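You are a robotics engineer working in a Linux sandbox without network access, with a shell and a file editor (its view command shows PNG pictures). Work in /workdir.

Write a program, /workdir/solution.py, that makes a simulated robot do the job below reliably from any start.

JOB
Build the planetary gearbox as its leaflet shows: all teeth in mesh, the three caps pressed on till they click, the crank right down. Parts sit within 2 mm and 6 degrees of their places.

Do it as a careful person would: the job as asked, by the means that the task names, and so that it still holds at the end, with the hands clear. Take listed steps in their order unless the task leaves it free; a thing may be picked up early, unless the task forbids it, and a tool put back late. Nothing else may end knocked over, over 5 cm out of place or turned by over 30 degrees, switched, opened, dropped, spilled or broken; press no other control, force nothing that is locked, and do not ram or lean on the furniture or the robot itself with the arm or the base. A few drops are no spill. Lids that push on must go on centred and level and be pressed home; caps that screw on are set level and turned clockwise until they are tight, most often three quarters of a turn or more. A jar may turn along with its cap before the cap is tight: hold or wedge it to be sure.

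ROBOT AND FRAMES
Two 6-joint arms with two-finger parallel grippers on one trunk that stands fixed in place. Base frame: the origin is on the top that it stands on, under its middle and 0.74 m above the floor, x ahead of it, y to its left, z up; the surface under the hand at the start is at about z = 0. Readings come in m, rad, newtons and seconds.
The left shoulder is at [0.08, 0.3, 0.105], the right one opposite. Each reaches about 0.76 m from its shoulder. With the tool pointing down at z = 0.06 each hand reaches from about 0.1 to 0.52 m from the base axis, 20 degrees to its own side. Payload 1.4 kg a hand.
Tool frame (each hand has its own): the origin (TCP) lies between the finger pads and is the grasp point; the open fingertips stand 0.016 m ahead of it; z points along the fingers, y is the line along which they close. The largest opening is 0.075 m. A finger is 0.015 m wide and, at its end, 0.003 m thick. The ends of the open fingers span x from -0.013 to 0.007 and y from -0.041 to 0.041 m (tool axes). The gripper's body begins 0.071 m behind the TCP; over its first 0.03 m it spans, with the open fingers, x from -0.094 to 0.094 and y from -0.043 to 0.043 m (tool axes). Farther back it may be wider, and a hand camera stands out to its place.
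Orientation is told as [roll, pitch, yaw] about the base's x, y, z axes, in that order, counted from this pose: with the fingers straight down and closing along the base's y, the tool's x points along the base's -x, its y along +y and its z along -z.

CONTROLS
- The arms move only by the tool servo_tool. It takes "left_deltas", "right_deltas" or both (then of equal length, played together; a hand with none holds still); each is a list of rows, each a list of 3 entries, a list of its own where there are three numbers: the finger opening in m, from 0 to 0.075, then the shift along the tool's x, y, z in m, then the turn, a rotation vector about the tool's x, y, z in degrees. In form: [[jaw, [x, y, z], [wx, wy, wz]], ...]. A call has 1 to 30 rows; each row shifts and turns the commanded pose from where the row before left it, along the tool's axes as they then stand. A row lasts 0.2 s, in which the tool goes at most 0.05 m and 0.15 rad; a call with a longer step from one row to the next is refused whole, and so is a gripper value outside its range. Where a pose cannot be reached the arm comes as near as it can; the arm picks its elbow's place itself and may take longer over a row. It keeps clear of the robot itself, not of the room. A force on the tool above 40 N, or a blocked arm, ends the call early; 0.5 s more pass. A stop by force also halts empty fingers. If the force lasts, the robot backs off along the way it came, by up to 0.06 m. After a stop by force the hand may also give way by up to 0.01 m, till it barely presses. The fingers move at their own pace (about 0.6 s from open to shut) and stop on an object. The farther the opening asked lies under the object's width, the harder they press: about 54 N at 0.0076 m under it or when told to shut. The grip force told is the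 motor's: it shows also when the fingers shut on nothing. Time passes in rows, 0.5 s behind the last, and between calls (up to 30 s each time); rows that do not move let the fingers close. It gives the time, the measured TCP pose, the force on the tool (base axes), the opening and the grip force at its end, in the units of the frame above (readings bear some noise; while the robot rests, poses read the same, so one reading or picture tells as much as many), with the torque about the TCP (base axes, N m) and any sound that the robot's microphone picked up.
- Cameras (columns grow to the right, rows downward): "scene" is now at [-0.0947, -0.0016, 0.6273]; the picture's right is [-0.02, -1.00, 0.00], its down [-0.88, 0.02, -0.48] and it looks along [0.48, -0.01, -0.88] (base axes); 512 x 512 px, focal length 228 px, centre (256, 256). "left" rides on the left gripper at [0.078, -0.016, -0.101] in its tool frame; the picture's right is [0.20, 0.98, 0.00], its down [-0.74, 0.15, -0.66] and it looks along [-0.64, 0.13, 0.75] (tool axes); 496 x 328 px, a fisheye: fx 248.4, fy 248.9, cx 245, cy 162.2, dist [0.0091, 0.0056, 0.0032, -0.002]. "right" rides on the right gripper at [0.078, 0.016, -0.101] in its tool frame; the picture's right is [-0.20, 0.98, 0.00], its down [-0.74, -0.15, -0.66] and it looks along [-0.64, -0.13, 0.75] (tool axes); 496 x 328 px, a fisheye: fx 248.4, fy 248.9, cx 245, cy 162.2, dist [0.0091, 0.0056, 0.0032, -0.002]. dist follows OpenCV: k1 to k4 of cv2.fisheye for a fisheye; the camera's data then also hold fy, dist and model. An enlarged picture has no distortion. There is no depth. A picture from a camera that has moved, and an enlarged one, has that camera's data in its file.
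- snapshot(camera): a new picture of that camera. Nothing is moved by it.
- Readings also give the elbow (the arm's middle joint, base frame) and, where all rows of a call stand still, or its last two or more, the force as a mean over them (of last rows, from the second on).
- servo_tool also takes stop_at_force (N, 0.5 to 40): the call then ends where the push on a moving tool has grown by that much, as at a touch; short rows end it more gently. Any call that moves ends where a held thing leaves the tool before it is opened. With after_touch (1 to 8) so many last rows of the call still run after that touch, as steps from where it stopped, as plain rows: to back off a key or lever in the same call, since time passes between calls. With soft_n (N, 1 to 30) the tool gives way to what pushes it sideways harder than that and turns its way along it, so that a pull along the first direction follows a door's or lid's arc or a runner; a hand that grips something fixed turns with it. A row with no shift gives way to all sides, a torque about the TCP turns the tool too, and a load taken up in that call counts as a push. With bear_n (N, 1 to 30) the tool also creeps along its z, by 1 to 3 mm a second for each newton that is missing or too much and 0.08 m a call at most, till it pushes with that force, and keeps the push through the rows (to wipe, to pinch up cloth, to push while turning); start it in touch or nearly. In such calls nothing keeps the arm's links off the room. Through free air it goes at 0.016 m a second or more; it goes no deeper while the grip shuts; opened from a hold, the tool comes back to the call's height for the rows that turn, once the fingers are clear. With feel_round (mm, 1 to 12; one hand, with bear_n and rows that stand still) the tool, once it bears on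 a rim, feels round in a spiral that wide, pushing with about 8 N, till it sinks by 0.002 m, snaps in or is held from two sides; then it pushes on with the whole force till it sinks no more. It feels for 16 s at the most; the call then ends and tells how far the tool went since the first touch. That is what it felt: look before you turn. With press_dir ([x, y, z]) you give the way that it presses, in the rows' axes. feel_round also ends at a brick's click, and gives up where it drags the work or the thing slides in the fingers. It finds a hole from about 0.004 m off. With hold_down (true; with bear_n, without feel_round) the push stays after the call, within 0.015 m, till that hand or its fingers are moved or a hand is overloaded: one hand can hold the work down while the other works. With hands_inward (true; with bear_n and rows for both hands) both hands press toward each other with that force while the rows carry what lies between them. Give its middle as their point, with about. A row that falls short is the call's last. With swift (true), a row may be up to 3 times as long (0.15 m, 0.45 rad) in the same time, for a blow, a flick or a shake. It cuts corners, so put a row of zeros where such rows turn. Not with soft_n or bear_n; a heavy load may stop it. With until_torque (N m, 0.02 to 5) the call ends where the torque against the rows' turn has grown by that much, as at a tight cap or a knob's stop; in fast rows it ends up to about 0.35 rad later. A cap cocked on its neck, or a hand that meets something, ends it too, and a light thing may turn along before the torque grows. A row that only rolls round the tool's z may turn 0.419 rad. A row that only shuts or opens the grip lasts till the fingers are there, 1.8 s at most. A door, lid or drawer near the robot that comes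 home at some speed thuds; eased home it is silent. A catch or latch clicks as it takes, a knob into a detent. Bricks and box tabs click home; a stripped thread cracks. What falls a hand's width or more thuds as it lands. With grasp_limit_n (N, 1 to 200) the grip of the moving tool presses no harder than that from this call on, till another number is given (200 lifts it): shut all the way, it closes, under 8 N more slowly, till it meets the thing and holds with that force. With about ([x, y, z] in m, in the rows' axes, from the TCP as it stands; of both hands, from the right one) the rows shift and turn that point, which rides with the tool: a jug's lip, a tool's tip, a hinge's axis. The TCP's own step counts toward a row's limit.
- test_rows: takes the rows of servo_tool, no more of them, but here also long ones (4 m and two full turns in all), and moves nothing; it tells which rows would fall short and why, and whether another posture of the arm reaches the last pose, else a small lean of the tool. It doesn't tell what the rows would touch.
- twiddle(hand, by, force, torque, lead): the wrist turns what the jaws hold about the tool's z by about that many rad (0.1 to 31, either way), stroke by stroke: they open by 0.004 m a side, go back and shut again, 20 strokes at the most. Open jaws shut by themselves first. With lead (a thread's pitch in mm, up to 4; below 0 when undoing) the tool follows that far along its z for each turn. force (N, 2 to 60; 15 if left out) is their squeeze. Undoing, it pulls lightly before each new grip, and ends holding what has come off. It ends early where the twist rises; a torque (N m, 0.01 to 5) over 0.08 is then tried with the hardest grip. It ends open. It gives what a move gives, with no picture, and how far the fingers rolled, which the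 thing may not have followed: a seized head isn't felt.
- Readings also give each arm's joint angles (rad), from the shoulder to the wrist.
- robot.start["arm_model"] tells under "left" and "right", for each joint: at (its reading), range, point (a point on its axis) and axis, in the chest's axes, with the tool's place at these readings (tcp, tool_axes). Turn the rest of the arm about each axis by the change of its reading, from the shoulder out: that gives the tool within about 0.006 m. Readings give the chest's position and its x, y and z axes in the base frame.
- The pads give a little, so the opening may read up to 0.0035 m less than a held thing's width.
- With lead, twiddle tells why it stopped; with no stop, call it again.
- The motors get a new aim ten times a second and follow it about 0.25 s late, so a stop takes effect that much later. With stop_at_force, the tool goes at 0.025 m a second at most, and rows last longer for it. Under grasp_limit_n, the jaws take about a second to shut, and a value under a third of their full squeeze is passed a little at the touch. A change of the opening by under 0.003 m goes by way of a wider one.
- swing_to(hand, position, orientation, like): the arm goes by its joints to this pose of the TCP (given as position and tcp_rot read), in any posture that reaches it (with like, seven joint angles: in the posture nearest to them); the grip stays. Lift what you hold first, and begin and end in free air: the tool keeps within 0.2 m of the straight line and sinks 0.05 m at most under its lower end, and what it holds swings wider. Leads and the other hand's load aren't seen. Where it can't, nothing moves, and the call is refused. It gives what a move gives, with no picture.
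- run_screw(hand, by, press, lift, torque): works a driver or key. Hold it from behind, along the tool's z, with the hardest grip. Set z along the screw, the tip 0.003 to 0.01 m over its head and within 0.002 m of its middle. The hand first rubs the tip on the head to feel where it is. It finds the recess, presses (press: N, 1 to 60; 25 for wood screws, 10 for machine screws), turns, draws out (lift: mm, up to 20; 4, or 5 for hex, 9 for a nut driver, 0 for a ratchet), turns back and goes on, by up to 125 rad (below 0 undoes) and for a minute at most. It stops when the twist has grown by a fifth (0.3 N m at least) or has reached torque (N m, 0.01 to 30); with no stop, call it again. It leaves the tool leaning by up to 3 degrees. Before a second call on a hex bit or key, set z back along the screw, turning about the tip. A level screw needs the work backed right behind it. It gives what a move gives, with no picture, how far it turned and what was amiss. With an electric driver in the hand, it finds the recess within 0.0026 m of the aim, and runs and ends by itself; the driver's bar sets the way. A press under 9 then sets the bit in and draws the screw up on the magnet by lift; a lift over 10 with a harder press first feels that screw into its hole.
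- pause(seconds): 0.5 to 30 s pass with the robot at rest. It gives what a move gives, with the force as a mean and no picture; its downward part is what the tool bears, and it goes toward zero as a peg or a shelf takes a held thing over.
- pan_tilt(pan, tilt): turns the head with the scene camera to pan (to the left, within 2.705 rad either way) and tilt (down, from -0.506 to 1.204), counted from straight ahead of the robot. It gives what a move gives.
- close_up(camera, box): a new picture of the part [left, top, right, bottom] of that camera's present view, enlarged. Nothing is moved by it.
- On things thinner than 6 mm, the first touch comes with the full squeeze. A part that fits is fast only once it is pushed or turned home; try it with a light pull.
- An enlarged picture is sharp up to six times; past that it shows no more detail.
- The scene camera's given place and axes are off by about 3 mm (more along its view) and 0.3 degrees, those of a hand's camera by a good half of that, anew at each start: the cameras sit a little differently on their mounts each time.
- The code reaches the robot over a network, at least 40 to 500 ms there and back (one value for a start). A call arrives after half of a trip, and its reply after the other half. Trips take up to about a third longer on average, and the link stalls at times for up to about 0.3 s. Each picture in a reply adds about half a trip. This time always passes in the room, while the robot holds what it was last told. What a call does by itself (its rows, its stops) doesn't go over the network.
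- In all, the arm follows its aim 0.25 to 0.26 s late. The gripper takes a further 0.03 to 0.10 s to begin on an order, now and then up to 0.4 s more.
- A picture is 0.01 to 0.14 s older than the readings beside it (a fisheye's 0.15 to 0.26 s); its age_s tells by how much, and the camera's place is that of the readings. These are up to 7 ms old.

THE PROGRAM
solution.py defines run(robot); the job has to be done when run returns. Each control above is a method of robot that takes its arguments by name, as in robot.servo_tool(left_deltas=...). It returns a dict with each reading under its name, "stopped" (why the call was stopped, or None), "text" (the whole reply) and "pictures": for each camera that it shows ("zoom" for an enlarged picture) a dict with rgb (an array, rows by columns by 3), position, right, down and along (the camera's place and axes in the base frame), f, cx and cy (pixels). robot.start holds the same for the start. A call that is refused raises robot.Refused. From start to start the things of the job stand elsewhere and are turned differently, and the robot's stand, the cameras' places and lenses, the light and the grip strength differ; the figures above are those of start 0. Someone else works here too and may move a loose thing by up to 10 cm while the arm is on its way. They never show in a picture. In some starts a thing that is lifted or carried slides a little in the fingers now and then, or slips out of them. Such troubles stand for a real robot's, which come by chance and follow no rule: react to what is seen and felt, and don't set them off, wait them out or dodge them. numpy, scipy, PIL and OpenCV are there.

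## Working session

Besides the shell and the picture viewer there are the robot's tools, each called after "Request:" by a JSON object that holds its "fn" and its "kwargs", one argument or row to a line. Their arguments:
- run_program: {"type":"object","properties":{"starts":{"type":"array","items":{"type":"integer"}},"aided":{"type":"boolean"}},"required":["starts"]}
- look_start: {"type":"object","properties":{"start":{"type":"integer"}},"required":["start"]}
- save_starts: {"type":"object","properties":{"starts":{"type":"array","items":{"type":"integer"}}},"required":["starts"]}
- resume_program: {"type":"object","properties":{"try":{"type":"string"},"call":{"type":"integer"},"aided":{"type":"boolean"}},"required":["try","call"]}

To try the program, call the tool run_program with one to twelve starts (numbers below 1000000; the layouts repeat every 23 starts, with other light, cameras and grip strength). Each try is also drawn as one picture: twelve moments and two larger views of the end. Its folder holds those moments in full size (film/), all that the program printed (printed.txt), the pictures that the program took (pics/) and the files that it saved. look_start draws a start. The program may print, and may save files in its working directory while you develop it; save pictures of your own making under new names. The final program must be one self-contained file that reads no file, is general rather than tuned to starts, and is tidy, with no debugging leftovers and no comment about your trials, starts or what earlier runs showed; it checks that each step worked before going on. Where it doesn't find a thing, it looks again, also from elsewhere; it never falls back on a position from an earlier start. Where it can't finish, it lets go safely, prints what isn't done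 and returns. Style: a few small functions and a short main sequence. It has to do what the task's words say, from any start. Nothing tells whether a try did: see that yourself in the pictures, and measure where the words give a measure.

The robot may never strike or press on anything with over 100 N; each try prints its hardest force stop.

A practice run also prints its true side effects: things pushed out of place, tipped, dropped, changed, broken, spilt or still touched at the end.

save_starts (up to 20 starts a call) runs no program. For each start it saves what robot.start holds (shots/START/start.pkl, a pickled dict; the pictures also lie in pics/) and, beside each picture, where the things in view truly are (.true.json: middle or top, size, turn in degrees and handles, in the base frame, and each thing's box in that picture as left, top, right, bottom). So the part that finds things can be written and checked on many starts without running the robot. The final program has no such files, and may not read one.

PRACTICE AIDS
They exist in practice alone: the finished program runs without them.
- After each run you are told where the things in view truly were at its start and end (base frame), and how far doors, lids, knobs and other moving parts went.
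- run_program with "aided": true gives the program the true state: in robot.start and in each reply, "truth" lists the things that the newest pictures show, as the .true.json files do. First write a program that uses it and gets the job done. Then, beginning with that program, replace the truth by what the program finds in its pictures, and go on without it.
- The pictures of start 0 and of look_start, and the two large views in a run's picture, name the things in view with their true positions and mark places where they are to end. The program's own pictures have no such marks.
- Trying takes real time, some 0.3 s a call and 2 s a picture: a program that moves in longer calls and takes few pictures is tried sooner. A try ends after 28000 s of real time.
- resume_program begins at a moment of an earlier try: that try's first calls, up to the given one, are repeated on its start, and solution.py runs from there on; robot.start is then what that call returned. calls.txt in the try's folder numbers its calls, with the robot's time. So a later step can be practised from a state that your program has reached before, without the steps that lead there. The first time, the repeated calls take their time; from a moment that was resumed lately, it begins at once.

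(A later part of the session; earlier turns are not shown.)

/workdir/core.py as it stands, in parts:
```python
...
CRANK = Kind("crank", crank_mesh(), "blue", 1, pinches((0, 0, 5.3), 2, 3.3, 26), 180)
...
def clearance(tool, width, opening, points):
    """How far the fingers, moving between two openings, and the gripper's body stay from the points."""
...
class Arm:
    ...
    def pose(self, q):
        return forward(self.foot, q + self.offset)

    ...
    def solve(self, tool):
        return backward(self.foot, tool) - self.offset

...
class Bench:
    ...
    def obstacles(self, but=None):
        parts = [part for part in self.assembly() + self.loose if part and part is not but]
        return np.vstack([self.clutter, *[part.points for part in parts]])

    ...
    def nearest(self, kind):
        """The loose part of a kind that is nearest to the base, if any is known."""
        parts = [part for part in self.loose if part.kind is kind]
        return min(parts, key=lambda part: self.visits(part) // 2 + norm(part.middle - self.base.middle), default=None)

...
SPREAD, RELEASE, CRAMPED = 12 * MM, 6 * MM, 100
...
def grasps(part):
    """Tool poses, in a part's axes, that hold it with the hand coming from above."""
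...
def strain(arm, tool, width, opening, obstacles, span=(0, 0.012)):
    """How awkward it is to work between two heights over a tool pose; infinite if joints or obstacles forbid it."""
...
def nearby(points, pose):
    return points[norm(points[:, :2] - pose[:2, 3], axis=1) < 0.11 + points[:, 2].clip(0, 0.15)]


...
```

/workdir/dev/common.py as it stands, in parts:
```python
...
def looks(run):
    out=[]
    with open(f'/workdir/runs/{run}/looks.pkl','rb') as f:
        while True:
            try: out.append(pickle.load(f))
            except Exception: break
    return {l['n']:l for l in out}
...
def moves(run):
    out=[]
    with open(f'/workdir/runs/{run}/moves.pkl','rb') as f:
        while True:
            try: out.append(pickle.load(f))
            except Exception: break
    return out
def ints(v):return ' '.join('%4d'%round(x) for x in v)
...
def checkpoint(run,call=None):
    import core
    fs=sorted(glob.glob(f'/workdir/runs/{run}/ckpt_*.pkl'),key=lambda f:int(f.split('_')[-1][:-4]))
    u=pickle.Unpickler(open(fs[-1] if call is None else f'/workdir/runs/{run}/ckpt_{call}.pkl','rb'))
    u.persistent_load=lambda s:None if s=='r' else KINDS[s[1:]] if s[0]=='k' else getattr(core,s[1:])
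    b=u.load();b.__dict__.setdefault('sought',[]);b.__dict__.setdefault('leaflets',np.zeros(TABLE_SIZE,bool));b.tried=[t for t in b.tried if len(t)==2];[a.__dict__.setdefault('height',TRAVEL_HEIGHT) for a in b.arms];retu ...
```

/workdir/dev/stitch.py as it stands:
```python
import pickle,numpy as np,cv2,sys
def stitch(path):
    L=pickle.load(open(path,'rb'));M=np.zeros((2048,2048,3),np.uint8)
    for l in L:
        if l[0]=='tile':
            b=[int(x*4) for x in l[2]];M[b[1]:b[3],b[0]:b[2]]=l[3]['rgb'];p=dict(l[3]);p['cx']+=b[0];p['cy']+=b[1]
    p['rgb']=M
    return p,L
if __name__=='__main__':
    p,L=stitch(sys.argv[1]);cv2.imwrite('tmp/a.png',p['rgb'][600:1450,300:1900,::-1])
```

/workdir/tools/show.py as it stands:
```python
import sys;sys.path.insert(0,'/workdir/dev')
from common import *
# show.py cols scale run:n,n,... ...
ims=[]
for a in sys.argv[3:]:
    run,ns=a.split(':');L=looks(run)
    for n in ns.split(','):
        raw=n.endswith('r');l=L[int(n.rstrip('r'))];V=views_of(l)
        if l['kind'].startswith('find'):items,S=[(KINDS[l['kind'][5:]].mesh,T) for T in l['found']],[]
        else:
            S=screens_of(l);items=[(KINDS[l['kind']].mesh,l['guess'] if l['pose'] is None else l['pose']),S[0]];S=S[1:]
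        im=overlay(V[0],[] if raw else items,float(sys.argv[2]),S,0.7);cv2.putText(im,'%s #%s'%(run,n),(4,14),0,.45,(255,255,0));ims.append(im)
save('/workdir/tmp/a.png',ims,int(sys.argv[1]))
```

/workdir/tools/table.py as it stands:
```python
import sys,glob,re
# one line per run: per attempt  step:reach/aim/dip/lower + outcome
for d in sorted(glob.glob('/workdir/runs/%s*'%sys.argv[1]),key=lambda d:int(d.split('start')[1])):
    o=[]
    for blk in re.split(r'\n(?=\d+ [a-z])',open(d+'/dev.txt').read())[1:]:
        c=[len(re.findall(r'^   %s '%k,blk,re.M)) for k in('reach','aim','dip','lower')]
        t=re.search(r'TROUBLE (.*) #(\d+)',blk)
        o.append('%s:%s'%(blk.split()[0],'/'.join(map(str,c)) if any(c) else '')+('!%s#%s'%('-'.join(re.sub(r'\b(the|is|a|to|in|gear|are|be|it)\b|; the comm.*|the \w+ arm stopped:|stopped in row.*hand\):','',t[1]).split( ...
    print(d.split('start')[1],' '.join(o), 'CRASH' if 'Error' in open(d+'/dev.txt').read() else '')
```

Request:
{"fn": "run_program", "kwargs": {
  "starts": [116,117,118,119,120,121,122,123,126,138,139,147],
  "aided": true
}}

```text
start 116: the program ran to its end; ended at 1323 s after 879 calls; force stops 0; side effects: none; picture: runs/030_start116/film.png
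truly, at the start (base frame, m): gearbox base middle [0.163, 0.026, 0.023], turned -141.0 degrees; red-sealed bearing middle [0.241, -0.19, 0.022], turned -70.0 degrees; ring gear middle [0.389, 0.295, 0.007], turned 170.0 degrees; planet gear middle [0.306, 0.146, 0.007], turned -101.0 degrees; planet gear middle [0.135, 0.204, 0.007], turned -135.0 degrees; planet gear middle [0.25, 0.326, 0.007], turned 32.0 degrees; sun gear middle [0.153, -0.187, 0.027], turned 149.0 degrees; three-armed carrier middle [0.377, -0.176, 0.022], turned -62.0 degrees; crank middle [0.313, 0.032, 0.017], turned -44.0 degrees; post cap middle [0.442, 0.165, 0.007], turned -170.0 degrees; post cap middle [0.457, -0.016, 0.007], turned 87.0 degrees; post cap middle [0.413, -0.043, 0.007], turned -125.0 degrees; gearbox parts board middle [0.326, -0.196, 0.012], turned -70.0 degrees; thumb nut middle [0.33, 0.425, 0.015], turned -90.0 degrees; thumb nut middle [0.33, 0.485, 0.015], turned -90.0 degrees; reject tray middle [0.22, 0.435, 0.013], turned -90.0 degrees
truly, at the end (base frame, m): gearbox base middle [0.168, 0.034, 0.023], turned -139.0 degrees; red-sealed bearing middle [0.168, 0.035, 0.013], turned -30.0 degrees; ring gear middle [0.169, 0.034, 0.024], turned 94.0 degrees; planet gear middle [0.18, 0.066, 0.024], turned -127.0 degrees; planet gear middle [0.19, 0.009, 0.024], turned -127.0 degrees; planet gear middle [0.135, 0.028, 0.024], turned -29.0 degrees; sun gear middle [0.169, 0.034, 0.037], turned -163.0 degrees; three-armed carrier middle [0.173, 0.046, 0.034], turned -19.0 degrees; crank middle [0.185, 0.016, 0.067], turned -48.0 degrees; post cap middle [0.135, 0.028, 0.043], turned 124.0 degrees; post cap middle [0.179, 0.066, 0.043], turned -161.0 degrees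; slatted cowl middle [0.36, 0.585, 0.01], turned -90.0 degrees; thumb nut middle [0.33, 0.485, 0.015], turned -90.0 degrees; cooling fan middle [0.345, 0.685, 0.005], turned -90.0 degrees; black-sealed bearing middle [0.005, -0.517, 0.022], turned -90.0 degrees; reject tray middle [0.22, 0.435, 0.013], turned -90.0 degrees
The gearbox is built.

start 117: the program ran to its end; ended at 1201 s after 749 calls; force stops 0; side effects: none; picture: runs/030_start117/film.png
truly, at the start (base frame, m): gearbox base middle [0.26, -0.273, 0.023], turned -59.0 degrees; red-sealed bearing middle [0.227, -0.426, 0.022], turned -90.0 degrees; ring gear middle [0.384, -0.021, 0.007], turned -67.0 degrees; planet gear middle [0.185, -0.133, 0.007], turned -76.0 degrees; planet gear middle [0.238, -0.028, 0.007], turned -71.0 degrees; planet gear middle [0.127, -0.003, 0.007], turned 4.0 degrees; sun gear middle [0.282, -0.568, 0.027], turned 57.0 degrees; three-armed carrier middle [0.36, -0.458, 0.022], turned -82.0 degrees; crank middle [0.397, -0.303, 0.017], turned 95.0 degrees; post cap middle [0.443, -0.197, 0.007], turned 124.0 degrees; post cap middle [0.405, -0.211, 0.007], turned 63.0 degrees; post cap middle [0.357, -0.141, 0.007], turned 148.0 degrees; slatted cowl middle [0.36, 0.285, 0.01], turned -90.0 degrees; cooling fan middle [0.345, 0.385, 0.005], turned -90.0 degrees; printhead leaflet middle [0.559, 0.31, 0.133], turned -90.0 degrees; thumb nut middle [0.33, 0.185, 0.015], turned -90.0 degrees
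truly, at the end (base frame, m): gearbox base middle [0.265, -0.269, 0.023], turned -59.0 degrees; ring gear middle [0.264, -0.269, 0.024], turned -104.0 degrees; planet gear middle [0.294, -0.252, 0.024], turned -108.0 degrees; planet gear middle [0.235, -0.252, 0.024], turned -156.0 degrees; planet gear middle [0.265, -0.303, 0.024], turned -84.0 degrees; sun gear middle [0.264, -0.269, 0.037], turned 85.0 degrees; three-armed carrier middle [0.275, -0.262, 0.034], turned -59.0 degrees; crank middle [0.244, -0.257, 0.067], turned 150.0 degrees; post cap middle [0.265, -0.303, 0.043], turned 49.0 degrees; post cap middle [0.294, -0.252, 0.043], turned 88.0 degrees; new hotend middle [0.232, 0.508, 0.024], turned -90.0 degrees; hotend rest middle [0.225, 0.48, 0.012], turned -90.0 degrees; burnt hotend middle [0.232, 0.452, 0.024], turned -90.0 degrees; hotend clamp middle [0.34, 0.47, 0.007], turned -90.0 degrees; cooling fan middle [0.345, 0.385, 0.005], turned -90.0 degrees; black-sealed bearing middle [0.005, -0.753, 0.022], turned -90.0 degrees
Fitting the bearing: the right arm stopped: stopped in row 3 (right hand): the held thing left the tool; the commanded pose is now the measured one.
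Fitting the planet gear: the planet gear is not where it was.
The gearbox is built.

start 118: the program ran to its end; ended at 1095 s after 731 calls; force stops 0; side effects: none; picture: runs/030_start118/film.png
truly, at the start (base frame, m): gearbox base middle [0.29, -0.26, 0.023], turned -90.0 degrees; ring gear middle [0.396, -0.059, 0.007], turned -80.0 degrees; planet gear middle [0.176, -0.144, 0.007], turned -31.0 degrees; planet gear middle [0.273, -0.074, 0.007], turned -45.0 degrees; planet gear middle [0.125, -0.068, 0.007], turned -149.0 degrees; sun gear middle [0.184, -0.553, 0.014], turned -35.0 degrees; three-armed carrier middle [0.292, -0.428, 0.022], turned -87.0 degrees; crank middle [0.436, -0.368, 0.017], turned -74.0 degrees; post cap middle [0.466, -0.288, 0.007], turned 3.0 degrees; post cap middle [0.427, -0.202, 0.007], turned -18.0 degrees; post cap middle [0.421, -0.289, 0.007], turned -94.0 degrees; slatted cowl middle [0.36, 0.285, 0.01], turned -90.0 degrees; cooling fan middle [0.345, 0.385, 0.005], turned -90.0 degrees; printhead leaflet middle [0.559, 0.31, 0.133], turned -90.0 degrees; thumb nut middle [0.33, 0.185, 0.015], turned -90.0 degrees; thumb nut middle [0.33, 0.125, 0.015], turned -90.0 degrees
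truly, at the end (base frame, m): gearbox base middle [0.296, -0.262, 0.023], turned -90.0 degrees; ring gear middle [0.296, -0.262, 0.024], turned -104.0 degrees; planet gear middle [0.33, -0.262, 0.024], turned -29.0 degrees; planet gear middle [0.279, -0.233, 0.024], turned -76.0 degrees; planet gear middle [0.279, -0.291, 0.024], turned 142.0 degrees; sun gear middle [0.295, -0.262, 0.037], turned -177.0 degrees; three-armed carrier middle [0.309, -0.262, 0.034], turned -90.0 degrees; crank middle [0.318, -0.261, 0.067], turned 2.0 degrees; post cap middle [0.279, -0.291, 0.043], turned 79.0 degrees; post cap middle [0.279, -0.233, 0.043], turned -59.0 degrees; new hotend middle [0.232, 0.508, 0.024], turned -90.0 degrees; hotend rest middle [0.225, 0.48, 0.012], turned -90.0 degrees; burnt hotend middle [0.232, 0.452, 0.024], turned -90.0 degrees; hotend clamp middle [0.34, 0.47, 0.007], turned -90.0 degrees; cooling fan middle [0.345, 0.385, 0.005], turned -90.0 degrees; black-sealed bearing middle [0.005, -0.753, 0.022], turned -90.0 degrees
The gearbox is built.

start 119: the program ran to its end; ended at 907 s after 702 calls; force stops 0; side effects: none; picture: runs/030_start119/film.png
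truly, at the start (base frame, m): gearbox base middle [0.264, -0.268, 0.023], turned -87.0 degrees; red-sealed bearing middle [0.235, -0.455, 0.022], turned -82.0 degrees; ring gear middle [0.34, -0.034, 0.007], turned 91.0 degrees; planet gear middle [0.129, -0.208, 0.007], turned 77.0 degrees; planet gear middle [0.234, -0.092, 0.007], turned 108.0 degrees; planet gear middle [0.177, 0.014, 0.007], turned -173.0 degrees; sun gear middle [0.297, -0.606, 0.014], turned 10.0 degrees; three-armed carrier middle [0.371, -0.469, 0.022], turned -74.0 degrees; crank middle [0.431, -0.364, 0.017], turned -10.0 degrees; post cap middle [0.439, -0.297, 0.007], turned -28.0 degrees; post cap middle [0.449, -0.193, 0.007], turned -112.0 degrees; post cap middle [0.424, -0.129, 0.007], turned 159.0 degrees; slatted cowl middle [0.36, 0.285, 0.01], turned -90.0 degrees; cooling fan middle [0.345, 0.385, 0.005], turned -90.0 degrees; printhead leaflet middle [0.559, 0.31, 0.133], turned -90.0 degrees; thumb nut middle [0.33, 0.185, 0.015], turned -90.0 degrees
truly, at the end (base frame, m): gearbox base middle [0.267, -0.269, 0.023], turned -87.0 degrees; red-sealed bearing middle [0.267, -0.269, 0.013], turned -54.0 degrees; ring gear middle [0.268, -0.269, 0.024], turned 43.0 degrees; planet gear middle [0.301, -0.268, 0.024], turned 68.0 degrees; planet gear middle [0.249, -0.241, 0.024], turned 68.0 degrees; planet gear middle [0.252, -0.299, 0.024], turned 116.0 degrees; sun gear middle [0.268, -0.269, 0.037], turned 69.0 degrees; three-armed carrier middle [0.281, -0.269, 0.034], turned -87.0 degrees; crank middle [0.292, -0.268, 0.067], turned 4.0 degrees; post cap middle [0.249, -0.241, 0.043], turned 178.0 degrees; post cap middle [0.252, -0.299, 0.043], turned 73.0 degrees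; new hotend middle [0.232, 0.508, 0.024], turned -90.0 degrees; hotend rest middle [0.225, 0.48, 0.012], turned -90.0 degrees; burnt hotend middle [0.232, 0.452, 0.024], turned -90.0 degrees; hotend clamp middle [0.34, 0.47, 0.007], turned -90.0 degrees; cooling fan middle [0.345, 0.385, 0.005], turned -90.0 degrees
The gearbox is built.

start 120: the program ran to its end; ended at 950 s after 755 calls; force stops 0; side effects: none; picture: runs/030_start120/film.png
truly, at the start (base frame, m): gearbox base middle [0.189, 0.026, 0.023], turned -51.0 degrees; red-sealed bearing middle [0.241, -0.147, 0.022], turned -91.0 degrees; ring gear middle [0.373, 0.242, 0.007], turned -75.0 degrees; planet gear middle [0.18, 0.174, 0.007], turned -80.0 degrees; planet gear middle [0.255, 0.192, 0.007], turned -80.0 degrees; planet gear middle [0.201, 0.284, 0.007], turned 105.0 degrees; sun gear middle [0.133, -0.161, 0.027], turned -15.0 degrees; three-armed carrier middle [0.373, -0.181, 0.022], turned -83.0 degrees; crank middle [0.345, 0.069, 0.017], turned -119.0 degrees; post cap middle [0.358, 0.139, 0.007], turned -144.0 degrees; post cap middle [0.41, 0.086, 0.007], turned 108.0 degrees; post cap middle [0.382, -0.061, 0.007], turned -110.0 degrees; thumb nut middle [0.33, 0.425, 0.015], turned -90.0 degrees; gearbox parts board middle [0.318, -0.182, 0.012], turned -91.0 degrees; thumb nut middle [0.33, 0.485, 0.015], turned -90.0 degrees; reject tray middle [0.22, 0.435, 0.013], turned -90.0 degrees
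truly, at the end (base frame, m): gearbox base middle [0.188, 0.017, 0.023], turned -50.0 degrees; red-sealed bearing middle [0.188, 0.018, 0.013], turned -85.0 degrees; ring gear middle [0.187, 0.018, 0.024], turned -123.0 degrees; planet gear middle [0.214, 0.039, 0.024], turned -103.0 degrees; planet gear middle [0.156, 0.029, 0.024], turned -101.0 degrees; planet gear middle [0.193, -0.016, 0.024], turned 15.0 degrees; sun gear middle [0.188, 0.018, 0.037], turned 39.0 degrees; three-armed carrier middle [0.198, 0.026, 0.034], turned -50.0 degrees; crank middle [0.192, -0.005, 0.067], turned -81.0 degrees; post cap middle [0.214, 0.039, 0.043], turned -179.0 degrees; post cap middle [0.193, -0.016, 0.043], turned 88.0 degrees; post cap middle [0.156, 0.029, 0.043], turned -88.0 degrees; thumb nut middle [0.33, 0.485, 0.015], turned -90.0 degrees; slatted cowl middle [0.36, 0.585, 0.01], turned -90.0 degrees; reject tray middle [0.22, 0.435, 0.013], turned -90.0 degrees; thumb nut middle [0.33, 0.425, 0.015], turned -90.0 degrees
The gearbox is built.

start 121: the program ran to its end; ended at 872 s after 681 calls; force stops 0; side effects: none; picture: runs/030_start121/film.png
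truly, at the start (base frame, m): gearbox base middle [0.303, -0.224, 0.023], turned -84.0 degrees; red-sealed bearing middle [0.231, -0.427, 0.022], turned -85.0 degrees; ring gear middle [0.384, -0.032, 0.007], turned -84.0 degrees; planet gear middle [0.169, -0.211, 0.007], turned 107.0 degrees; planet gear middle [0.213, -0.056, 0.007], turned -18.0 degrees; planet gear middle [0.101, -0.091, 0.007], turned 9.0 degrees; sun gear middle [0.155, -0.485, 0.027], turned -27.0 degrees; three-armed carrier middle [0.366, -0.447, 0.022], turned -77.0 degrees; crank middle [0.471, -0.374, 0.017], turned -84.0 degrees; post cap middle [0.456, -0.125, 0.007], turned 172.0 degrees; post cap middle [0.423, -0.208, 0.007], turned 68.0 degrees; post cap middle [0.415, -0.157, 0.007], turned -86.0 degrees; slatted cowl middle [0.36, 0.285, 0.01], turned -90.0 degrees; cooling fan middle [0.345, 0.385, 0.005], turned -90.0 degrees; thumb nut middle [0.33, 0.185, 0.015], turned -90.0 degrees; printhead leaflet middle [0.559, 0.31, 0.133], turned -90.0 degrees
truly, at the end (base frame, m): gearbox base middle [0.309, -0.224, 0.023], turned -84.0 degrees; red-sealed bearing middle [0.309, -0.224, 0.013], turned -48.0 degrees; ring gear middle [0.309, -0.224, 0.024], turned -37.0 degrees; planet gear middle [0.343, -0.22, 0.024], turned 126.0 degrees; planet gear middle [0.29, -0.197, 0.024], turned -42.0 degrees; planet gear middle [0.295, -0.255, 0.024], turned -66.0 degrees; sun gear middle [0.309, -0.224, 0.037], turned 65.0 degrees; three-armed carrier middle [0.322, -0.222, 0.034], turned -84.0 degrees; crank middle [0.332, -0.222, 0.067], turned 6.0 degrees; post cap middle [0.295, -0.255, 0.043], turned 84.0 degrees; post cap middle [0.29, -0.197, 0.043], turned -122.0 degrees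; new hotend middle [0.232, 0.508, 0.024], turned -90.0 degrees; hotend rest middle [0.225, 0.48, 0.012], turned -90.0 degrees; burnt hotend middle [0.232, 0.452, 0.024], turned -90.0 degrees; hotend clamp middle [0.34, 0.47, 0.007], turned -90.0 degrees; cooling fan middle [0.345, 0.385, 0.005], turned -90.0 degrees
The gearbox is built.

start 122: the program ran to its end; ended at 830 s after 699 calls; force stops 0; side effects: none; picture: runs/030_start122/film.png
truly, at the start (base frame, m): gearbox base middle [0.266, -0.242, 0.023], turned -89.0 degrees; red-sealed bearing middle [0.191, -0.428, 0.022], turned -84.0 degrees; ring gear middle [0.385, -0.048, 0.007], turned 18.0 degrees; planet gear middle [0.152, -0.084, 0.007], turned -161.0 degrees; planet gear middle [0.127, -0.163, 0.007], turned -149.0 degrees; planet gear middle [0.257, -0.047, 0.007], turned -51.0 degrees; sun gear middle [0.257, -0.57, 0.027], turned 35.0 degrees; three-armed carrier middle [0.326, -0.448, 0.022], turned -76.0 degrees; crank middle [0.424, -0.315, 0.017], turned -43.0 degrees; post cap middle [0.445, -0.157, 0.007], turned -106.0 degrees; post cap middle [0.387, -0.236, 0.007], turned 132.0 degrees; post cap middle [0.439, -0.225, 0.007], turned 146.0 degrees; slatted cowl middle [0.36, 0.285, 0.01], turned -90.0 degrees; cooling fan middle [0.345, 0.385, 0.005], turned -90.0 degrees; printhead leaflet middle [0.559, 0.31, 0.133], turned -90.0 degrees; thumb nut middle [0.33, 0.185, 0.015], turned -90.0 degrees
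truly, at the end (base frame, m): gearbox base middle [0.271, -0.242, 0.023], turned -88.0 degrees; red-sealed bearing middle [0.272, -0.242, 0.013], turned -26.0 degrees; ring gear middle [0.271, -0.243, 0.024], turned -42.0 degrees; planet gear middle [0.253, -0.213, 0.024], turned 170.0 degrees; planet gear middle [0.305, -0.241, 0.024], turned -145.0 degrees; planet gear middle [0.255, -0.272, 0.024], turned -73.0 degrees; sun gear middle [0.271, -0.242, 0.037], turned 123.0 degrees; three-armed carrier middle [0.285, -0.241, 0.034], turned -88.0 degrees; crank middle [0.294, -0.241, 0.067], turned 3.0 degrees; post cap middle [0.255, -0.272, 0.043], turned 140.0 degrees; post cap middle [0.254, -0.213, 0.043], turned 84.0 degrees; new hotend middle [0.232, 0.508, 0.024], turned -90.0 degrees; hotend rest middle [0.225, 0.48, 0.012], turned -90.0 degrees; burnt hotend middle [0.232, 0.452, 0.024], turned -90.0 degrees; hotend clamp middle [0.34, 0.47, 0.007], turned -90.0 degrees; cooling fan middle [0.345, 0.385, 0.005], turned -90.0 degrees
Fitting the ring gear: the right arm stopped: stopped in row 9 (right hand): the held thing left the tool; the commanded pose is now the measured one.
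The gearbox is built.

start 123: the program ran to its end; ended at 714 s after 673 calls; force stops 0; side effects: none; picture: runs/030_start123/film.png
truly, at the start (base frame, m): gearbox base middle [0.293, -0.231, 0.023], turned 0.0 degrees; red-sealed bearing middle [0.155, -0.449, 0.022], turned -94.0 degrees; ring gear middle [0.398, -0.06, 0.007], turned 28.0 degrees; planet gear middle [0.147, -0.167, 0.007], turned 97.0 degrees; planet gear middle [0.232, -0.098, 0.007], turned 106.0 degrees; planet gear middle [0.147, -0.036, 0.007], turned 63.0 degrees; sun gear middle [0.346, -0.356, 0.027], turned 153.0 degrees; three-armed carrier middle [0.286, -0.489, 0.022], turned -86.0 degrees; crank middle [0.445, -0.37, 0.017], turned -174.0 degrees; post cap middle [0.476, -0.314, 0.007], turned -28.0 degrees; post cap middle [0.451, -0.228, 0.007], turned -69.0 degrees; post cap middle [0.413, -0.295, 0.007], turned 41.0 degrees; slatted cowl middle [0.36, 0.285, 0.01], turned -90.0 degrees; cooling fan middle [0.345, 0.385, 0.005], turned -90.0 degrees; printhead leaflet middle [0.559, 0.31, 0.133], turned -90.0 degrees; thumb nut middle [0.33, 0.185, 0.015], turned -90.0 degrees
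truly, at the end (base frame, m): gearbox base middle [0.296, -0.228, 0.023], turned 0.0 degrees; ring gear middle [0.296, -0.229, 0.024], turned 38.0 degrees; planet gear middle [0.267, -0.245, 0.024], turned 90.0 degrees; planet gear middle [0.296, -0.194, 0.024], turned 90.0 degrees; planet gear middle [0.325, -0.246, 0.024], turned -7.0 degrees; sun gear middle [0.296, -0.229, 0.037], turned 151.0 degrees; three-armed carrier middle [0.307, -0.235, 0.034], turned -120.0 degrees; crank middle [0.276, -0.241, 0.067], turned -149.0 degrees; post cap middle [0.325, -0.245, 0.043], turned 28.0 degrees; post cap middle [0.296, -0.195, 0.043], turned -167.0 degrees; new hotend middle [0.232, 0.508, 0.024], turned -90.0 degrees; hotend rest middle [0.225, 0.48, 0.012], turned -90.0 degrees; burnt hotend middle [0.232, 0.452, 0.024], turned -90.0 degrees; hotend clamp middle [0.34, 0.47, 0.007], turned -90.0 degrees; cooling fan middle [0.345, 0.385, 0.005], turned -90.0 degrees; black-sealed bearing middle [0.005, -0.753, 0.022], turned -90.0 degrees
The gearbox is built.

start 126: the program ran to its end; ended at 1154 s after 925 calls; force stops 0; side effects: none; picture: runs/030_start126/film.png
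truly, at the start (base frame, m): gearbox base middle [0.264, -0.193, 0.023], turned -99.0 degrees; red-sealed bearing middle [0.227, -0.326, 0.022], turned -90.0 degrees; ring gear middle [0.409, 0.042, 0.007], turned -166.0 degrees; planet gear middle [0.105, -0.155, 0.007], turned -75.0 degrees; planet gear middle [0.174, -0.029, 0.007], turned 127.0 degrees; planet gear middle [0.271, 0.077, 0.007], turned 17.0 degrees; sun gear middle [0.348, -0.455, 0.027], turned 61.0 degrees; three-armed carrier middle [0.36, -0.358, 0.022], turned -82.0 degrees; crank middle [0.408, -0.233, 0.017], turned -48.0 degrees; post cap middle [0.374, -0.141, 0.007], turned 72.0 degrees; post cap middle [0.479, -0.101, 0.007], turned 77.0 degrees; post cap middle [0.434, -0.165, 0.007], turned 28.0 degrees; thumb nut middle [0.33, 0.285, 0.015], turned -90.0 degrees; thumb nut middle [0.33, 0.225, 0.015], turned -90.0 degrees; slatted cowl middle [0.36, 0.385, 0.01], turned -90.0 degrees; gearbox parts board middle [0.305, -0.36, 0.012], turned -90.0 degrees
truly, at the end (base frame, m): gearbox base middle [0.268, -0.195, 0.023], turned -100.0 degrees; ring gear middle [0.268, -0.195, 0.024], turned -135.0 degrees; planet gear middle [0.256, -0.163, 0.024], turned 97.0 degrees; planet gear middle [0.247, -0.221, 0.024], turned 22.0 degrees; sun gear middle [0.268, -0.195, 0.037], turned 98.0 degrees; three-armed carrier middle [0.281, -0.197, 0.034], turned -100.0 degrees; crank middle [0.455, -0.201, 0.011], turned -130.0 degrees; post cap middle [0.247, -0.221, 0.043], turned -24.0 degrees; burnt hotend middle [0.232, 0.552, 0.024], turned -90.0 degrees; hotend rest middle [0.225, 0.58, 0.012], turned -90.0 degrees; hotend clamp middle [0.34, 0.57, 0.007], turned -90.0 degrees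; cooling fan middle [0.345, 0.485, 0.005], turned -90.0 degrees; black-sealed bearing middle [0.005, -0.653, 0.022], turned -90.0 degrees; slatted cowl middle [0.36, 0.385, 0.01], turned -90.0 degrees; black-sealed bearing middle [0.005, -0.717, 0.022], turned -90.0 degrees; black-sealed bearing middle [0.06, -0.653, 0.022], turned -90.0 degrees
Fitting the crank: the right arm stopped: stopped in row 9 (right hand): the held thing left the tool; the commanded pose is now the measured one.
Fitting the crank: the crank is not in the hand.
Fitting the crank: the crank is not in the hand.
Fitting the crank: the crank is not in the hand.
Fitting the crank: the hand does not get down to the crank.
Fitting the crank: the crank is not in the hand.
Not fitted: crank

start 138: the program ran to its end; ended at 961 s after 795 calls; force stops 0; side effects: none; picture: runs/030_start138/film.png
truly, at the start (base frame, m): gearbox base middle [0.24, -0.063, 0.023], turned -105.0 degrees; red-sealed bearing middle [0.294, -0.247, 0.022], turned -79.0 degrees; ring gear middle [0.422, 0.123, 0.007], turned -81.0 degrees; planet gear middle [0.205, 0.071, 0.007], turned -161.0 degrees; planet gear middle [0.224, 0.162, 0.007], turned -74.0 degrees; planet gear middle [0.097, 0.141, 0.007], turned 34.0 degrees; sun gear middle [0.237, -0.236, 0.025], turned -102.0 degrees; three-armed carrier middle [0.43, -0.252, 0.022], turned -71.0 degrees; crank middle [0.431, -0.133, 0.017], turned 154.0 degrees; post cap middle [0.357, -0.024, 0.007], turned -100.0 degrees; post cap middle [0.472, 0.022, 0.007], turned 52.0 degrees; post cap middle [0.41, -0.001, 0.007], turned -124.0 degrees; thumb nut middle [0.33, 0.325, 0.015], turned -90.0 degrees; gearbox parts board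 middle [0.377, -0.265, 0.012], turned -79.0 degrees; thumb nut middle [0.33, 0.385, 0.015], turned -90.0 degrees; reject tray middle [0.22, 0.335, 0.013], turned -90.0 degrees
truly, at the end (base frame, m): gearbox base middle [0.242, -0.076, 0.023], turned -107.0 degrees; ring gear middle [0.241, -0.077, 0.024], turned -126.0 degrees; planet gear middle [0.274, -0.086, 0.024], turned -131.0 degrees; planet gear middle [0.234, -0.044, 0.024], turned -106.0 degrees; planet gear middle [0.217, -0.099, 0.024], turned 36.0 degrees; sun gear middle [0.241, -0.077, 0.037], turned -82.0 degrees; three-armed carrier middle [0.254, -0.08, 0.034], turned -107.0 degrees; crank middle [0.224, -0.093, 0.067], turned -137.0 degrees; post cap middle [0.274, -0.086, 0.043], turned -101.0 degrees; post cap middle [0.217, -0.099, 0.043], turned 68.0 degrees; post cap middle [0.234, -0.043, 0.043], turned -113.0 degrees; cooling fan middle [0.345, 0.585, 0.005], turned -90.0 degrees; black-sealed bearing middle [0.005, -0.553, 0.022], turned -90.0 degrees; slatted cowl middle [0.36, 0.485, 0.01], turned -90.0 degrees; hotend rest middle [0.225, 0.68, 0.012], turned -90.0 degrees; black-sealed bearing middle [0.005, -0.617, 0.022], turned -90.0 degrees
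Fitting the cap: the cap is not where it was.
The gearbox is built.

start 139: the program ran to its end; ended at 983 s after 744 calls; force stops 0; side effects: none; picture: runs/030_start139/film.png
truly, at the start (base frame, m): gearbox base middle [0.163, 0.026, 0.023], turned -141.0 degrees; red-sealed bearing middle [0.241, -0.19, 0.022], turned -70.0 degrees; ring gear middle [0.389, 0.295, 0.007], turned 170.0 degrees; planet gear middle [0.306, 0.146, 0.007], turned -101.0 degrees; planet gear middle [0.135, 0.204, 0.007], turned -135.0 degrees; planet gear middle [0.25, 0.326, 0.007], turned 32.0 degrees; sun gear middle [0.153, -0.187, 0.027], turned 149.0 degrees; three-armed carrier middle [0.377, -0.176, 0.022], turned -62.0 degrees; crank middle [0.313, 0.032, 0.017], turned -44.0 degrees; post cap middle [0.442, 0.165, 0.007], turned -170.0 degrees; post cap middle [0.457, -0.016, 0.007], turned 87.0 degrees; post cap middle [0.413, -0.043, 0.007], turned -125.0 degrees; gearbox parts board middle [0.326, -0.196, 0.012], turned -70.0 degrees; thumb nut middle [0.33, 0.425, 0.015], turned -90.0 degrees; thumb nut middle [0.33, 0.485, 0.015], turned -90.0 degrees; reject tray middle [0.22, 0.435, 0.013], turned -90.0 degrees
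truly, at the end (base frame, m): gearbox base middle [0.17, 0.029, 0.023], turned -139.0 degrees; ring gear middle [0.17, 0.029, 0.024], turned 95.0 degrees; planet gear middle [0.181, 0.061, 0.024], turned -124.0 degrees; planet gear middle [0.192, 0.003, 0.024], turned -123.0 degrees; planet gear middle [0.137, 0.023, 0.024], turned -51.0 degrees; sun gear middle [0.17, 0.029, 0.037], turned -168.0 degrees; three-armed carrier middle [0.174, 0.042, 0.034], turned -19.0 degrees; crank middle [0.185, 0.011, 0.067], turned -49.0 degrees; post cap middle [0.137, 0.023, 0.043], turned 120.0 degrees; post cap middle [0.181, 0.061, 0.043], turned -157.0 degrees; slatted cowl middle [0.36, 0.585, 0.01], turned -90.0 degrees; thumb nut middle [0.33, 0.485, 0.015], turned -90.0 degrees; cooling fan middle [0.345, 0.685, 0.005], turned -90.0 degrees; black-sealed bearing middle [0.005, -0.517, 0.022], turned -90.0 degrees; reject tray middle [0.22, 0.435, 0.013], turned -90.0 degrees; thumb nut middle [0.33, 0.425, 0.015], turned -90.0 degrees
The gearbox is built.

start 147: the program ran to its end; ended at 856 s after 701 calls; force stops 0; side effects: none; picture: runs/030_start147/film.png
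truly, at the start (base frame, m): gearbox base middle [0.146, -0.124, 0.023], turned -78.0 degrees; red-sealed bearing middle [0.166, -0.265, 0.022], turned -97.0 degrees; ring gear middle [0.33, 0.091, 0.007], turned -106.0 degrees; planet gear middle [0.19, 0.052, 0.007], turned -108.0 degrees; planet gear middle [0.21, 0.131, 0.007], turned -161.0 degrees; planet gear middle [0.022, 0.099, 0.007], turned 67.0 degrees; sun gear middle [0.24, -0.425, 0.027], turned -116.0 degrees; three-armed carrier middle [0.294, -0.312, 0.022], turned -89.0 degrees; crank middle [0.319, -0.176, 0.017], turned 177.0 degrees; post cap middle [0.262, -0.133, 0.007], turned -103.0 degrees; post cap middle [0.208, -0.013, 0.007], turned -103.0 degrees; post cap middle [0.375, -0.028, 0.007], turned -112.0 degrees; thumb nut middle [0.28, 0.275, 0.015], turned -90.0 degrees; thumb nut middle [0.28, 0.335, 0.015], turned -90.0 degrees; gearbox parts board middle [0.24, -0.308, 0.012], turned -97.0 degrees; slatted cowl middle [0.31, 0.435, 0.01], turned -90.0 degrees
truly, at the end (base frame, m): gearbox base middle [0.148, -0.124, 0.023], turned -77.0 degrees; ring gear middle [0.148, -0.124, 0.024], turned -117.0 degrees; planet gear middle [0.181, -0.116, 0.024], turned -134.0 degrees; planet gear middle [0.138, -0.156, 0.024], turned 155.0 degrees; planet gear middle [0.125, -0.099, 0.024], turned 107.0 degrees; sun gear middle [0.148, -0.124, 0.037], turned -46.0 degrees; three-armed carrier middle [0.139, -0.114, 0.034], turned 43.0 degrees; crank middle [0.141, -0.146, 0.067], turned -106.0 degrees; post cap middle [0.181, -0.116, 0.043], turned -105.0 degrees; post cap middle [0.125, -0.099, 0.043], turned -139.0 degrees; post cap middle [0.138, -0.156, 0.043], turned -175.0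 degrees; hotend clamp middle [0.29, 0.62, 0.007], turned -90.0 degrees; cooling fan middle [0.295, 0.535, 0.005], turned -90.0 degrees; black-sealed bearing middle [-0.045, -0.603, 0.022], turned -90.0 degrees; slatted cowl middle [0.31, 0.435, 0.01], turned -90.0 degrees; black-sealed bearing middle [-0.045, -0.667, 0.022], turned -90.0 degrees
The gearbox is built.
```

```bash
cd /workdir && python3 tools/table.py 030 | cut -c1-330; sed -n '/^10 crank/,$p' runs/030_start126/dev.txt | cut -c1-170
```

```text
116 0:2/5/1/0 1:5/6/1/1 2:3/4/2/1 3:3/5/2/1 4:3/6/2/1 5:3/4/1/1 6:2/4/2/1 7:2/4/1/1 8:6/14/3/1 9:2/5/1/1 10:5/2/1/2 10:3/0/0/1 
117 0:3/3/1/0!right-arm-stopped:-held-#15 0: 1:2/3/1/1 2:!planet-not-where-was#41 2:2/5/2/1 3:2/6/2/1 4:3/7/2/1 5:2/5/1/1 6:3/5/2/1 7:3/3/1/1 8:3/3/1/1 9:4/5/1/1 10:4/3/1/3 
118 0:2/4/1/0 1:5/4/1/1 2:2/6/2/1 3:2/5/3/1 4:3/5/2/1 5:3/0/0/0 5:4/3/1/1 6:3/7/4/1 7:4/4/1/1 8:4/3/1/1 9:3/3/1/1 10:3/3/1/1 
119 0:3/3/1/0 1:4/3/1/1 2:2/5/2/1 3:2/6/2/1 4:2/5/2/1 5:2/0/0/0 5:4/0/0/0 5:3/3/1/1 6:2/5/2/1 7:3/3/1/1 8:2/3/1/1 9:3/3/1/1 10:2/3/1/1 
120 0:3/4/1/0 1:2/3/1/1 2:3/7/4/1 3:4/5/2/1 4:3/6/2/1 5:2/5/1/1 6:3/7/2/1 7:3/4/1/1 8:3/3/1/1 9:4/4/1/1 10:3/4/1/3 
121 0:2/4/1/0 1:4/3/1/1 2:2/8/4/1 3:2/6/2/1 4:2/5/2/1 5:2/3/1/1 6:2/5/2/1 7:3/4/1/1 8:3/3/1/1 9:4/3/1/1 10:2/3/1/3 
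122 0:3/4/1/0 1:2/0/0/0!right-arm-stopped:-held-#22 1:4/3/1/1 2:2/6/2/1 3:2/6/2/1 4:2/5/2/1 5:2/3/1/1 6:2/5/2/1 7:3/3/1/1 8:2/3/1/1 9:6/5/1/1 10:3/5/1/1 
123 0:2/5/1/0 1:2/3/1/3 2:2/5/2/1 3:2/5/2/1 4:2/5/2/1 5:2/5/1/1 6:2/5/2/1 7:3/4/1/1 8:2/3/1/1 9:3/4/1/1 10:3/2/1/1 
126 0:2/4/1/0 1:5/3/1/1 2:3/6/2/1 3:2/5/2/1 4:5/5/2/1 5:2/3/1/1 6:3/6/2/1 7:2/3/1/1 8:3/5/1/1 9:5/4/1/1 10:2/0/0/0!right-arm-stopped:-held-#223 10:5/0/0/0!crank-not-hand#229 10:8/0/0/0!crank-not-hand#239 10:8/0/0/0!crank-not-hand#248 10:1/0/0/0!hand-does-not-get-down-c#251 10:8/0/0/0!crank-not-hand#261 
138 0:3/4/1/0 1:2/3/1/3 2:2/5/3/0 3:2/4/2/1 4:2/9/6/0 5:3/3/1/1 6:3/7/2/1 7:3/3/1/1 8:4/3/2/1 9:5/0/0/0!cap-not-where-was#215 9:0/4/1/1 10:4/2/1/1 
139 0:2/5/1/0 1:4/3/1/1 2:3/5/2/1 3:3/5/2/1 4:2/5/2/1 5:3/3/1/1 6:2/6/2/1 7:2/3/1/1 8:6/7/2/1 9:3/4/1/1 10:5/3/1/3 
147 0:3/4/1/0 1:2/5/1/1 2:4/5/2/1 3:2/6/2/1 4:3/5/2/1 5:3/7/1/1 6:4/4/2/1 7:2/4/1/1 8:2/2/1/1 9:3/3/1/1 10:3/2/1/1 
10 crank call 674 t725 cpu60
   find #221 crank ['395.3 -212.3 -0.6 t0 s0.94']
  take right 396.0 -213.8 -0.1 tilt 0 lean 0 off -0.5 0.2 -0.2 -0.5 1.6 -0.2 foot 0.5 1.3 -0.5
   reach #222 [-1.1 -0.2 -37.6 | 0.3 -0.0 0.1] F -0.5 0.3 -0.8 g37.8 s 0.79 0.71
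   reach #223 [-0.9 0.4 -0.5 | 0.1 -0.2 0.1] F 0.8 0.1 -0.4 g37.8 s 0.75 0.71
   call 690 t746 {'stopped': 'stopped in row 9 (right hand): the held thing left the tool; the commanded pose is now the measured one', 'stopped in row 9 (right hand)': '
TROUBLE the right arm stopped: stopped in row 9 (right hand): the held thing left the tool; the commanded pose is now the measured one #223 call 690 play<follow<move<rise
  survey call 701 ['base 273 -197 t0', 'cran 455 -199 t89']
10 crank call 701 t756 cpu65
   find #224 crank ['462.5 -172.2 12.1 t91 s0.68']
  take right 462.5 -172.2 12.1 tilt 91 lean 100 off -0.5 0.2 -0.2 -0.5 1.6 -0.2 foot 0.5 1.3 -0.5
   reach #225 [-2.1 5.5 24.9 | -0.1 -1.4 2.1] F 0.5 0.7 -0.3 g27.7 s 0.76 0.71
   reach #226 [-3.0 4.4 23.4 | -0.1 -0.2 1.7] F 0.7 -0.1 0.2 g27.7 s 0.77 0.71
   reach #227 [-4.0 3.1 22.7 | -0.1 0.1 1.4] F 1.2 0.4 0.4 g27.7 s 0.75 0.71
   reach #228 [-5.0 3.3 23.7 | 0.0 0.0 1.5] F 0.8 0.3 0.4 g27.7 s 0.76 0.71
   reach #229 [-0.1 0.8 -0.1 | 0.1 -0.0 1.6] F 1.1 -0.3 0.0 g27.7 s 0.72 0.71
TROUBLE the crank is not in the hand #229 call 731 check<take<take
  survey call 744 ['base 273 -197 t0', 'cran 455 -199 t89']
10 crank call 744 t824 cpu75
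   find #230 crank ['462.6 -171.8 11.2 t91 s0.68']
   find #231 crank ['462.9 -168.6 14.7 t88 s0.86']
  take right 462.9 -168.6 14.7 tilt 88 lean 120 off -0.5 0.2 -0.2 -0.5 1.6 -0.2 foot 0.5 1.3 -0.5
   reach #232 [-12.3 1.3 15.9 | -0.4 1.1 -0.3] F 0.0 0.7 0.9 g27.2 s 0.70 0.71
   reach #233 [-15.8 3.7 23.3 | 0.2 1.2 -1.0] F -0.3 0.4 0.1 g27.2 s 0.68 0.71
   reach #234 [-6.9 2.5 16.8 | -0.5 -1.2 0.6] F -0.9 -0.2 -1.8 g27.2 s 0.69 0.71
   reach #235 [-11.0 5.0 21.1 | -0.4 -0.2 0.3] F 0.9 0.1 -0.5 g27.2 s 0.69 0.71
   reach #236 [0.1 0.4 -4.2 | -0.1 1.7 0.7] F 1.3 1.6 0.0 g27.2 s 0.70 0.71
   reach #237 [-1.4 -0.9 -2.1 | -0.0 0.3 -0.1] F -2.1 -1.0 0.4 g27.2 s 0.70 0.71
   reach #238 [2.1 -0.1 0.3 | 0.3 -2.3 -0.3] F -1.1 -0.4 -0.6 g27.2 s 0.64 0.71
   reach #239 [1.5 1.3 1.1 | -0.1 -0.5 0.1] F 0.8 -0.3 0.5 g27.2 s 0.64 0.71
TROUBLE the crank is not in the hand #239 call 779 check<take<take
  survey call 793 ['base 273 -197 t0', 'cran 455 -199 t89']
10 crank call 793 t903 cpu89
   find #240 crank ['462.8 -172.5 12.2 t91 s0.68']
  take right 462.8 -172.5 12.2 tilt 91 lean 100 off -0.5 0.2 -0.2 -0.5 1.6 -0.2 foot 0.5 1.3 -0.5
   reach #241 [-1.1 3.9 23.7 | 0.0 -1.3 2.4] F -0.2 -0.3 0.9 g27.4 s 0.76 0.71
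   reach #242 [-5.2 2.9 23.8 | -0.2 -0.1 1.5] F 1.3 0.1 0.2 g27.4 s 0.75 0.71
   reach #243 [-4.9 2.3 23.0 | 0.2 0.1 1.2] F 1.6 0.7 0.5 g27.4 s 0.75 0.71
   reach #244 [-4.7 2.2 22.7 | 0.1 0.1 1.4] F -1.3 -0.9 0.1 g27.4 s 0.76 0.71
   reach #245 [-1.1 -0.3 -0.8 | 0.3 1.4 1.2] F -0.6 0.6 -0.1 g27.4 s 0.61 0.71
   reach #246 [-1.1 1.0 1.2 | -0.1 0.1 1.2] F 0.7 1.4 -0.2 g27.4 s 0.61 0.71
   reach #247 [-0.5 1.2 0.3 | -0.1 0.0 1.2] F -1.1 1.0 -0.7 g27.4 s 0.61 0.71
   reach #248 [1.9 1.0 -0.3 | -0.1 -1.2 2.1] F -0.6 -1.0 -0.3 g27.4 s 0.74 0.71
TROUBLE the crank is not in the hand #248 call 831 check<take<take
  survey call 845 ['base 273 -197 t0', 'cran 455 -199 t89']
10 crank call 845 t990 cpu104
   find #249 crank ['462.8 -172.5 12.3 t91 s0.68']
   find #250 crank ['460.9 -168.4 13.7 t88 s0.79']
  take right 460.9 -168.4 13.7 tilt 88 lean 105 off -0.5 0.2 -0.2 -0.5 1.6 -0.2 foot 0.5 1.3 -0.5
   reach #251 [-20.2 8.3 -68.8 | 0.1 -0.3 -0.1] F -2.0 0.3 0.1 g27.7 s 0.76 0.71
TROUBLE the hand does not get down to the crank #251 call 863 take<take
  survey call 877 ['base 273 -197 t0', 'cran 455 -198 t89']
10 crank call 877 t1065 cpu118
   find #252 crank ['461.5 -171.2 11.4 t91 s0.70']
   find #253 crank ['461.2 -167.7 14.3 t88 s0.87']
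  take right 461.2 -167.7 14.3 tilt 88 lean 120 off -0.5 0.2 -0.2 -0.5 1.6 -0.2 foot 0.5 1.3 -0.5
   reach #254 [-12.9 0.3 16.3 | 0.3 2.8 0.3] F -0.6 -0.1 -1.5 g28.0 s 0.71 0.71
   reach #255 [-10.0 1.3 21.3 | 0.6 -1.7 0.2] F -1.5 -0.1 -0.5 g28.0 s 0.69 0.71
   reach #256 [-10.3 3.0 20.8 | 0.2 -0.1 0.4] F 0.6 0.4 -0.1 g28.0 s 0.69 0.71
   reach #257 [-11.9 2.8 19.6 | 0.1 -0.0 0.1] F -0.6 -0.5 0.5 g28.0 s 0.72 0.71
   reach #258 [-1.3 -0.1 -0.9 | -0.1 2.0 0.3] F 0.7 -0.4 -0.7 g28.0 s 0.71 0.71
   reach #259 [-1.7 -1.5 -0.6 | 0.1 -0.1 -0.1] F -0.6 0.1 -1.3 g28.0 s 0.70 0.71
   reach #260 [-1.5 0.1 0.5 | -0.2 -0.1 -0.3] F -0.3 0.1 -0.4 g28.0 s 0.71 0.71
   reach #261 [-1.0 -0.3 0.2 | -0.1 0.0 0.0] F -0.1 -1.1 -0.5 g28.0 s 0.71 0.71
TROUBLE the crank is not in the hand #261 call 921 check<take<take
END call 925 cpu129
```

```bash
cd /workdir && export OMP_NUM_THREADS=1 OPENBLAS_NUM_THREADS=1 && python3 tools/show.py 3 0.9 030_start126:224,231,229,239,248,261 && cat > dev/t42.py <<'E'
from common import *
run='030_start126'
for c,st,side,aim,q,bias,r in moves(run):
    if c in(727,729,731,777,779,829,831,861,863,919,921):print(c,side,'q',q,'pos',ints(np.array(r[side+'_position'])*1e3),'gap',r[side+'_finger_gap'],r[side+'_finger_force'],r[side+'_wrist_force'])
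b=checkpoint(run,701);part=b.nearest(CRANK);part.pose=looks(run)[224]['found'][0];print(part.pose)
pts=nearby(b.obstacles(part),part.pose);out=[]
for g in grasps(part):
    tool=part.pose@g.pose
    for a in b.arms[1:]:
        q=a.solve(tool)
        if g.cost<100 or strain(a,tool,g.width,g.width+SPREAD,pts)<np.inf:print(a.side,'%.1f %.1f'%(g.cost,strain(a,tool,g.width,g.width+SPREAD,pts)),ints(tool[:3,3]*1e3),q,ints(np.array(clearance(tool,g.width,g.width+SPREAD,pts))*1e3))
E
python3 dev/t42.py | awk 'NR<=16 || NR%2==0'
```

```text
727 right q [ 0.42  0.39  1.62  0.99 -0.16  2.04] pos  471 -190   73 gap 0.0277 0.0 [0.6, 0.4, -0.8]
729 right q [ 0.42  0.39  1.62  0.99 -0.16  2.03] pos  471 -189   74 gap 0.0277 0.1 [1.1, -0.3, 0.0]
731 right q [ 0.42  0.39  1.62  0.99 -0.16  2.03] pos  471 -189   74 gap 0.007 0.1 [-0.6, -0.5, 0.1]
777 right q [ 0.55  0.3   1.9   0.65 -0.49  1.96] pos  466 -186   72 gap 0.0272 0.1 [0.8, -0.3, 0.5]
779 right q [ 0.55  0.3   1.9   0.65 -0.49  1.96] pos  467 -187   73 gap 0.0081 0.0 [-0.6, 0.8, 0.4]
829 right q [ 0.4   0.4   1.6   1.01 -0.14  2.03] pos  473 -192   74 gap 0.0274 0.0 [-0.6, -1.0, -0.3]
831 right q [ 0.4   0.4   1.59  1.01 -0.14  2.03] pos  473 -192   74 gap 0.007 0.2 [-0.9, 0.8, 0.5]
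861 right q [ 0.27  0.5   1.62  0.73 -0.2  -0.93] pos  474 -183   16 gap 0.028 1.7 [-6.6, -1.5, 24.9]
863 right q [ 0.27  0.5   1.63  0.72 -0.2  -0.92] pos  474 -183   16 gap 0.028 1.3 [-8.1, -0.8, 26.5]
919 right q [ 0.54  0.3   1.89  0.67 -0.46  1.98] pos  466 -186   72 gap 0.028 0.0 [-0.1, -1.1, -0.5]
921 right q [ 0.54  0.3   1.89  0.67 -0.46  1.98] pos  466 -186   71 gap 0.0076 0.1 [-1.4, -0.4, 0.2]
[[-0.64  0.04  0.77  0.46]
 [-0.77  0.07 -0.64 -0.17]
 [-0.08 -1.   -0.02  0.01]
 [ 0.    0.    0.    1.  ]]
right 104.0 104.2  478 -181  -25 [ 0.29  0.59  1.66  0.65 -0.26 -0.96]   14    1
right 104.0 103.9  477 -191   70 [0.33 0.47 1.45 1.17 0.03 2.13]   47   10
right 104.0 102.1  475 -189   71 [ 0.4   0.4   1.6   1.01 -0.13  2.06]   51   24
right 106.0 101.9  473 -187   70 [ 0.47  0.35  1.73  0.86 -0.3   2.  ]   54   42
right 106.0 102.0  471 -185   69 [ 0.54  0.33  1.84  0.72 -0.48  1.96]   56   38
right 106.0 102.5  469 -184   67 [ 0.6   0.34  1.94  0.57 -0.66  1.93]   42   23
```

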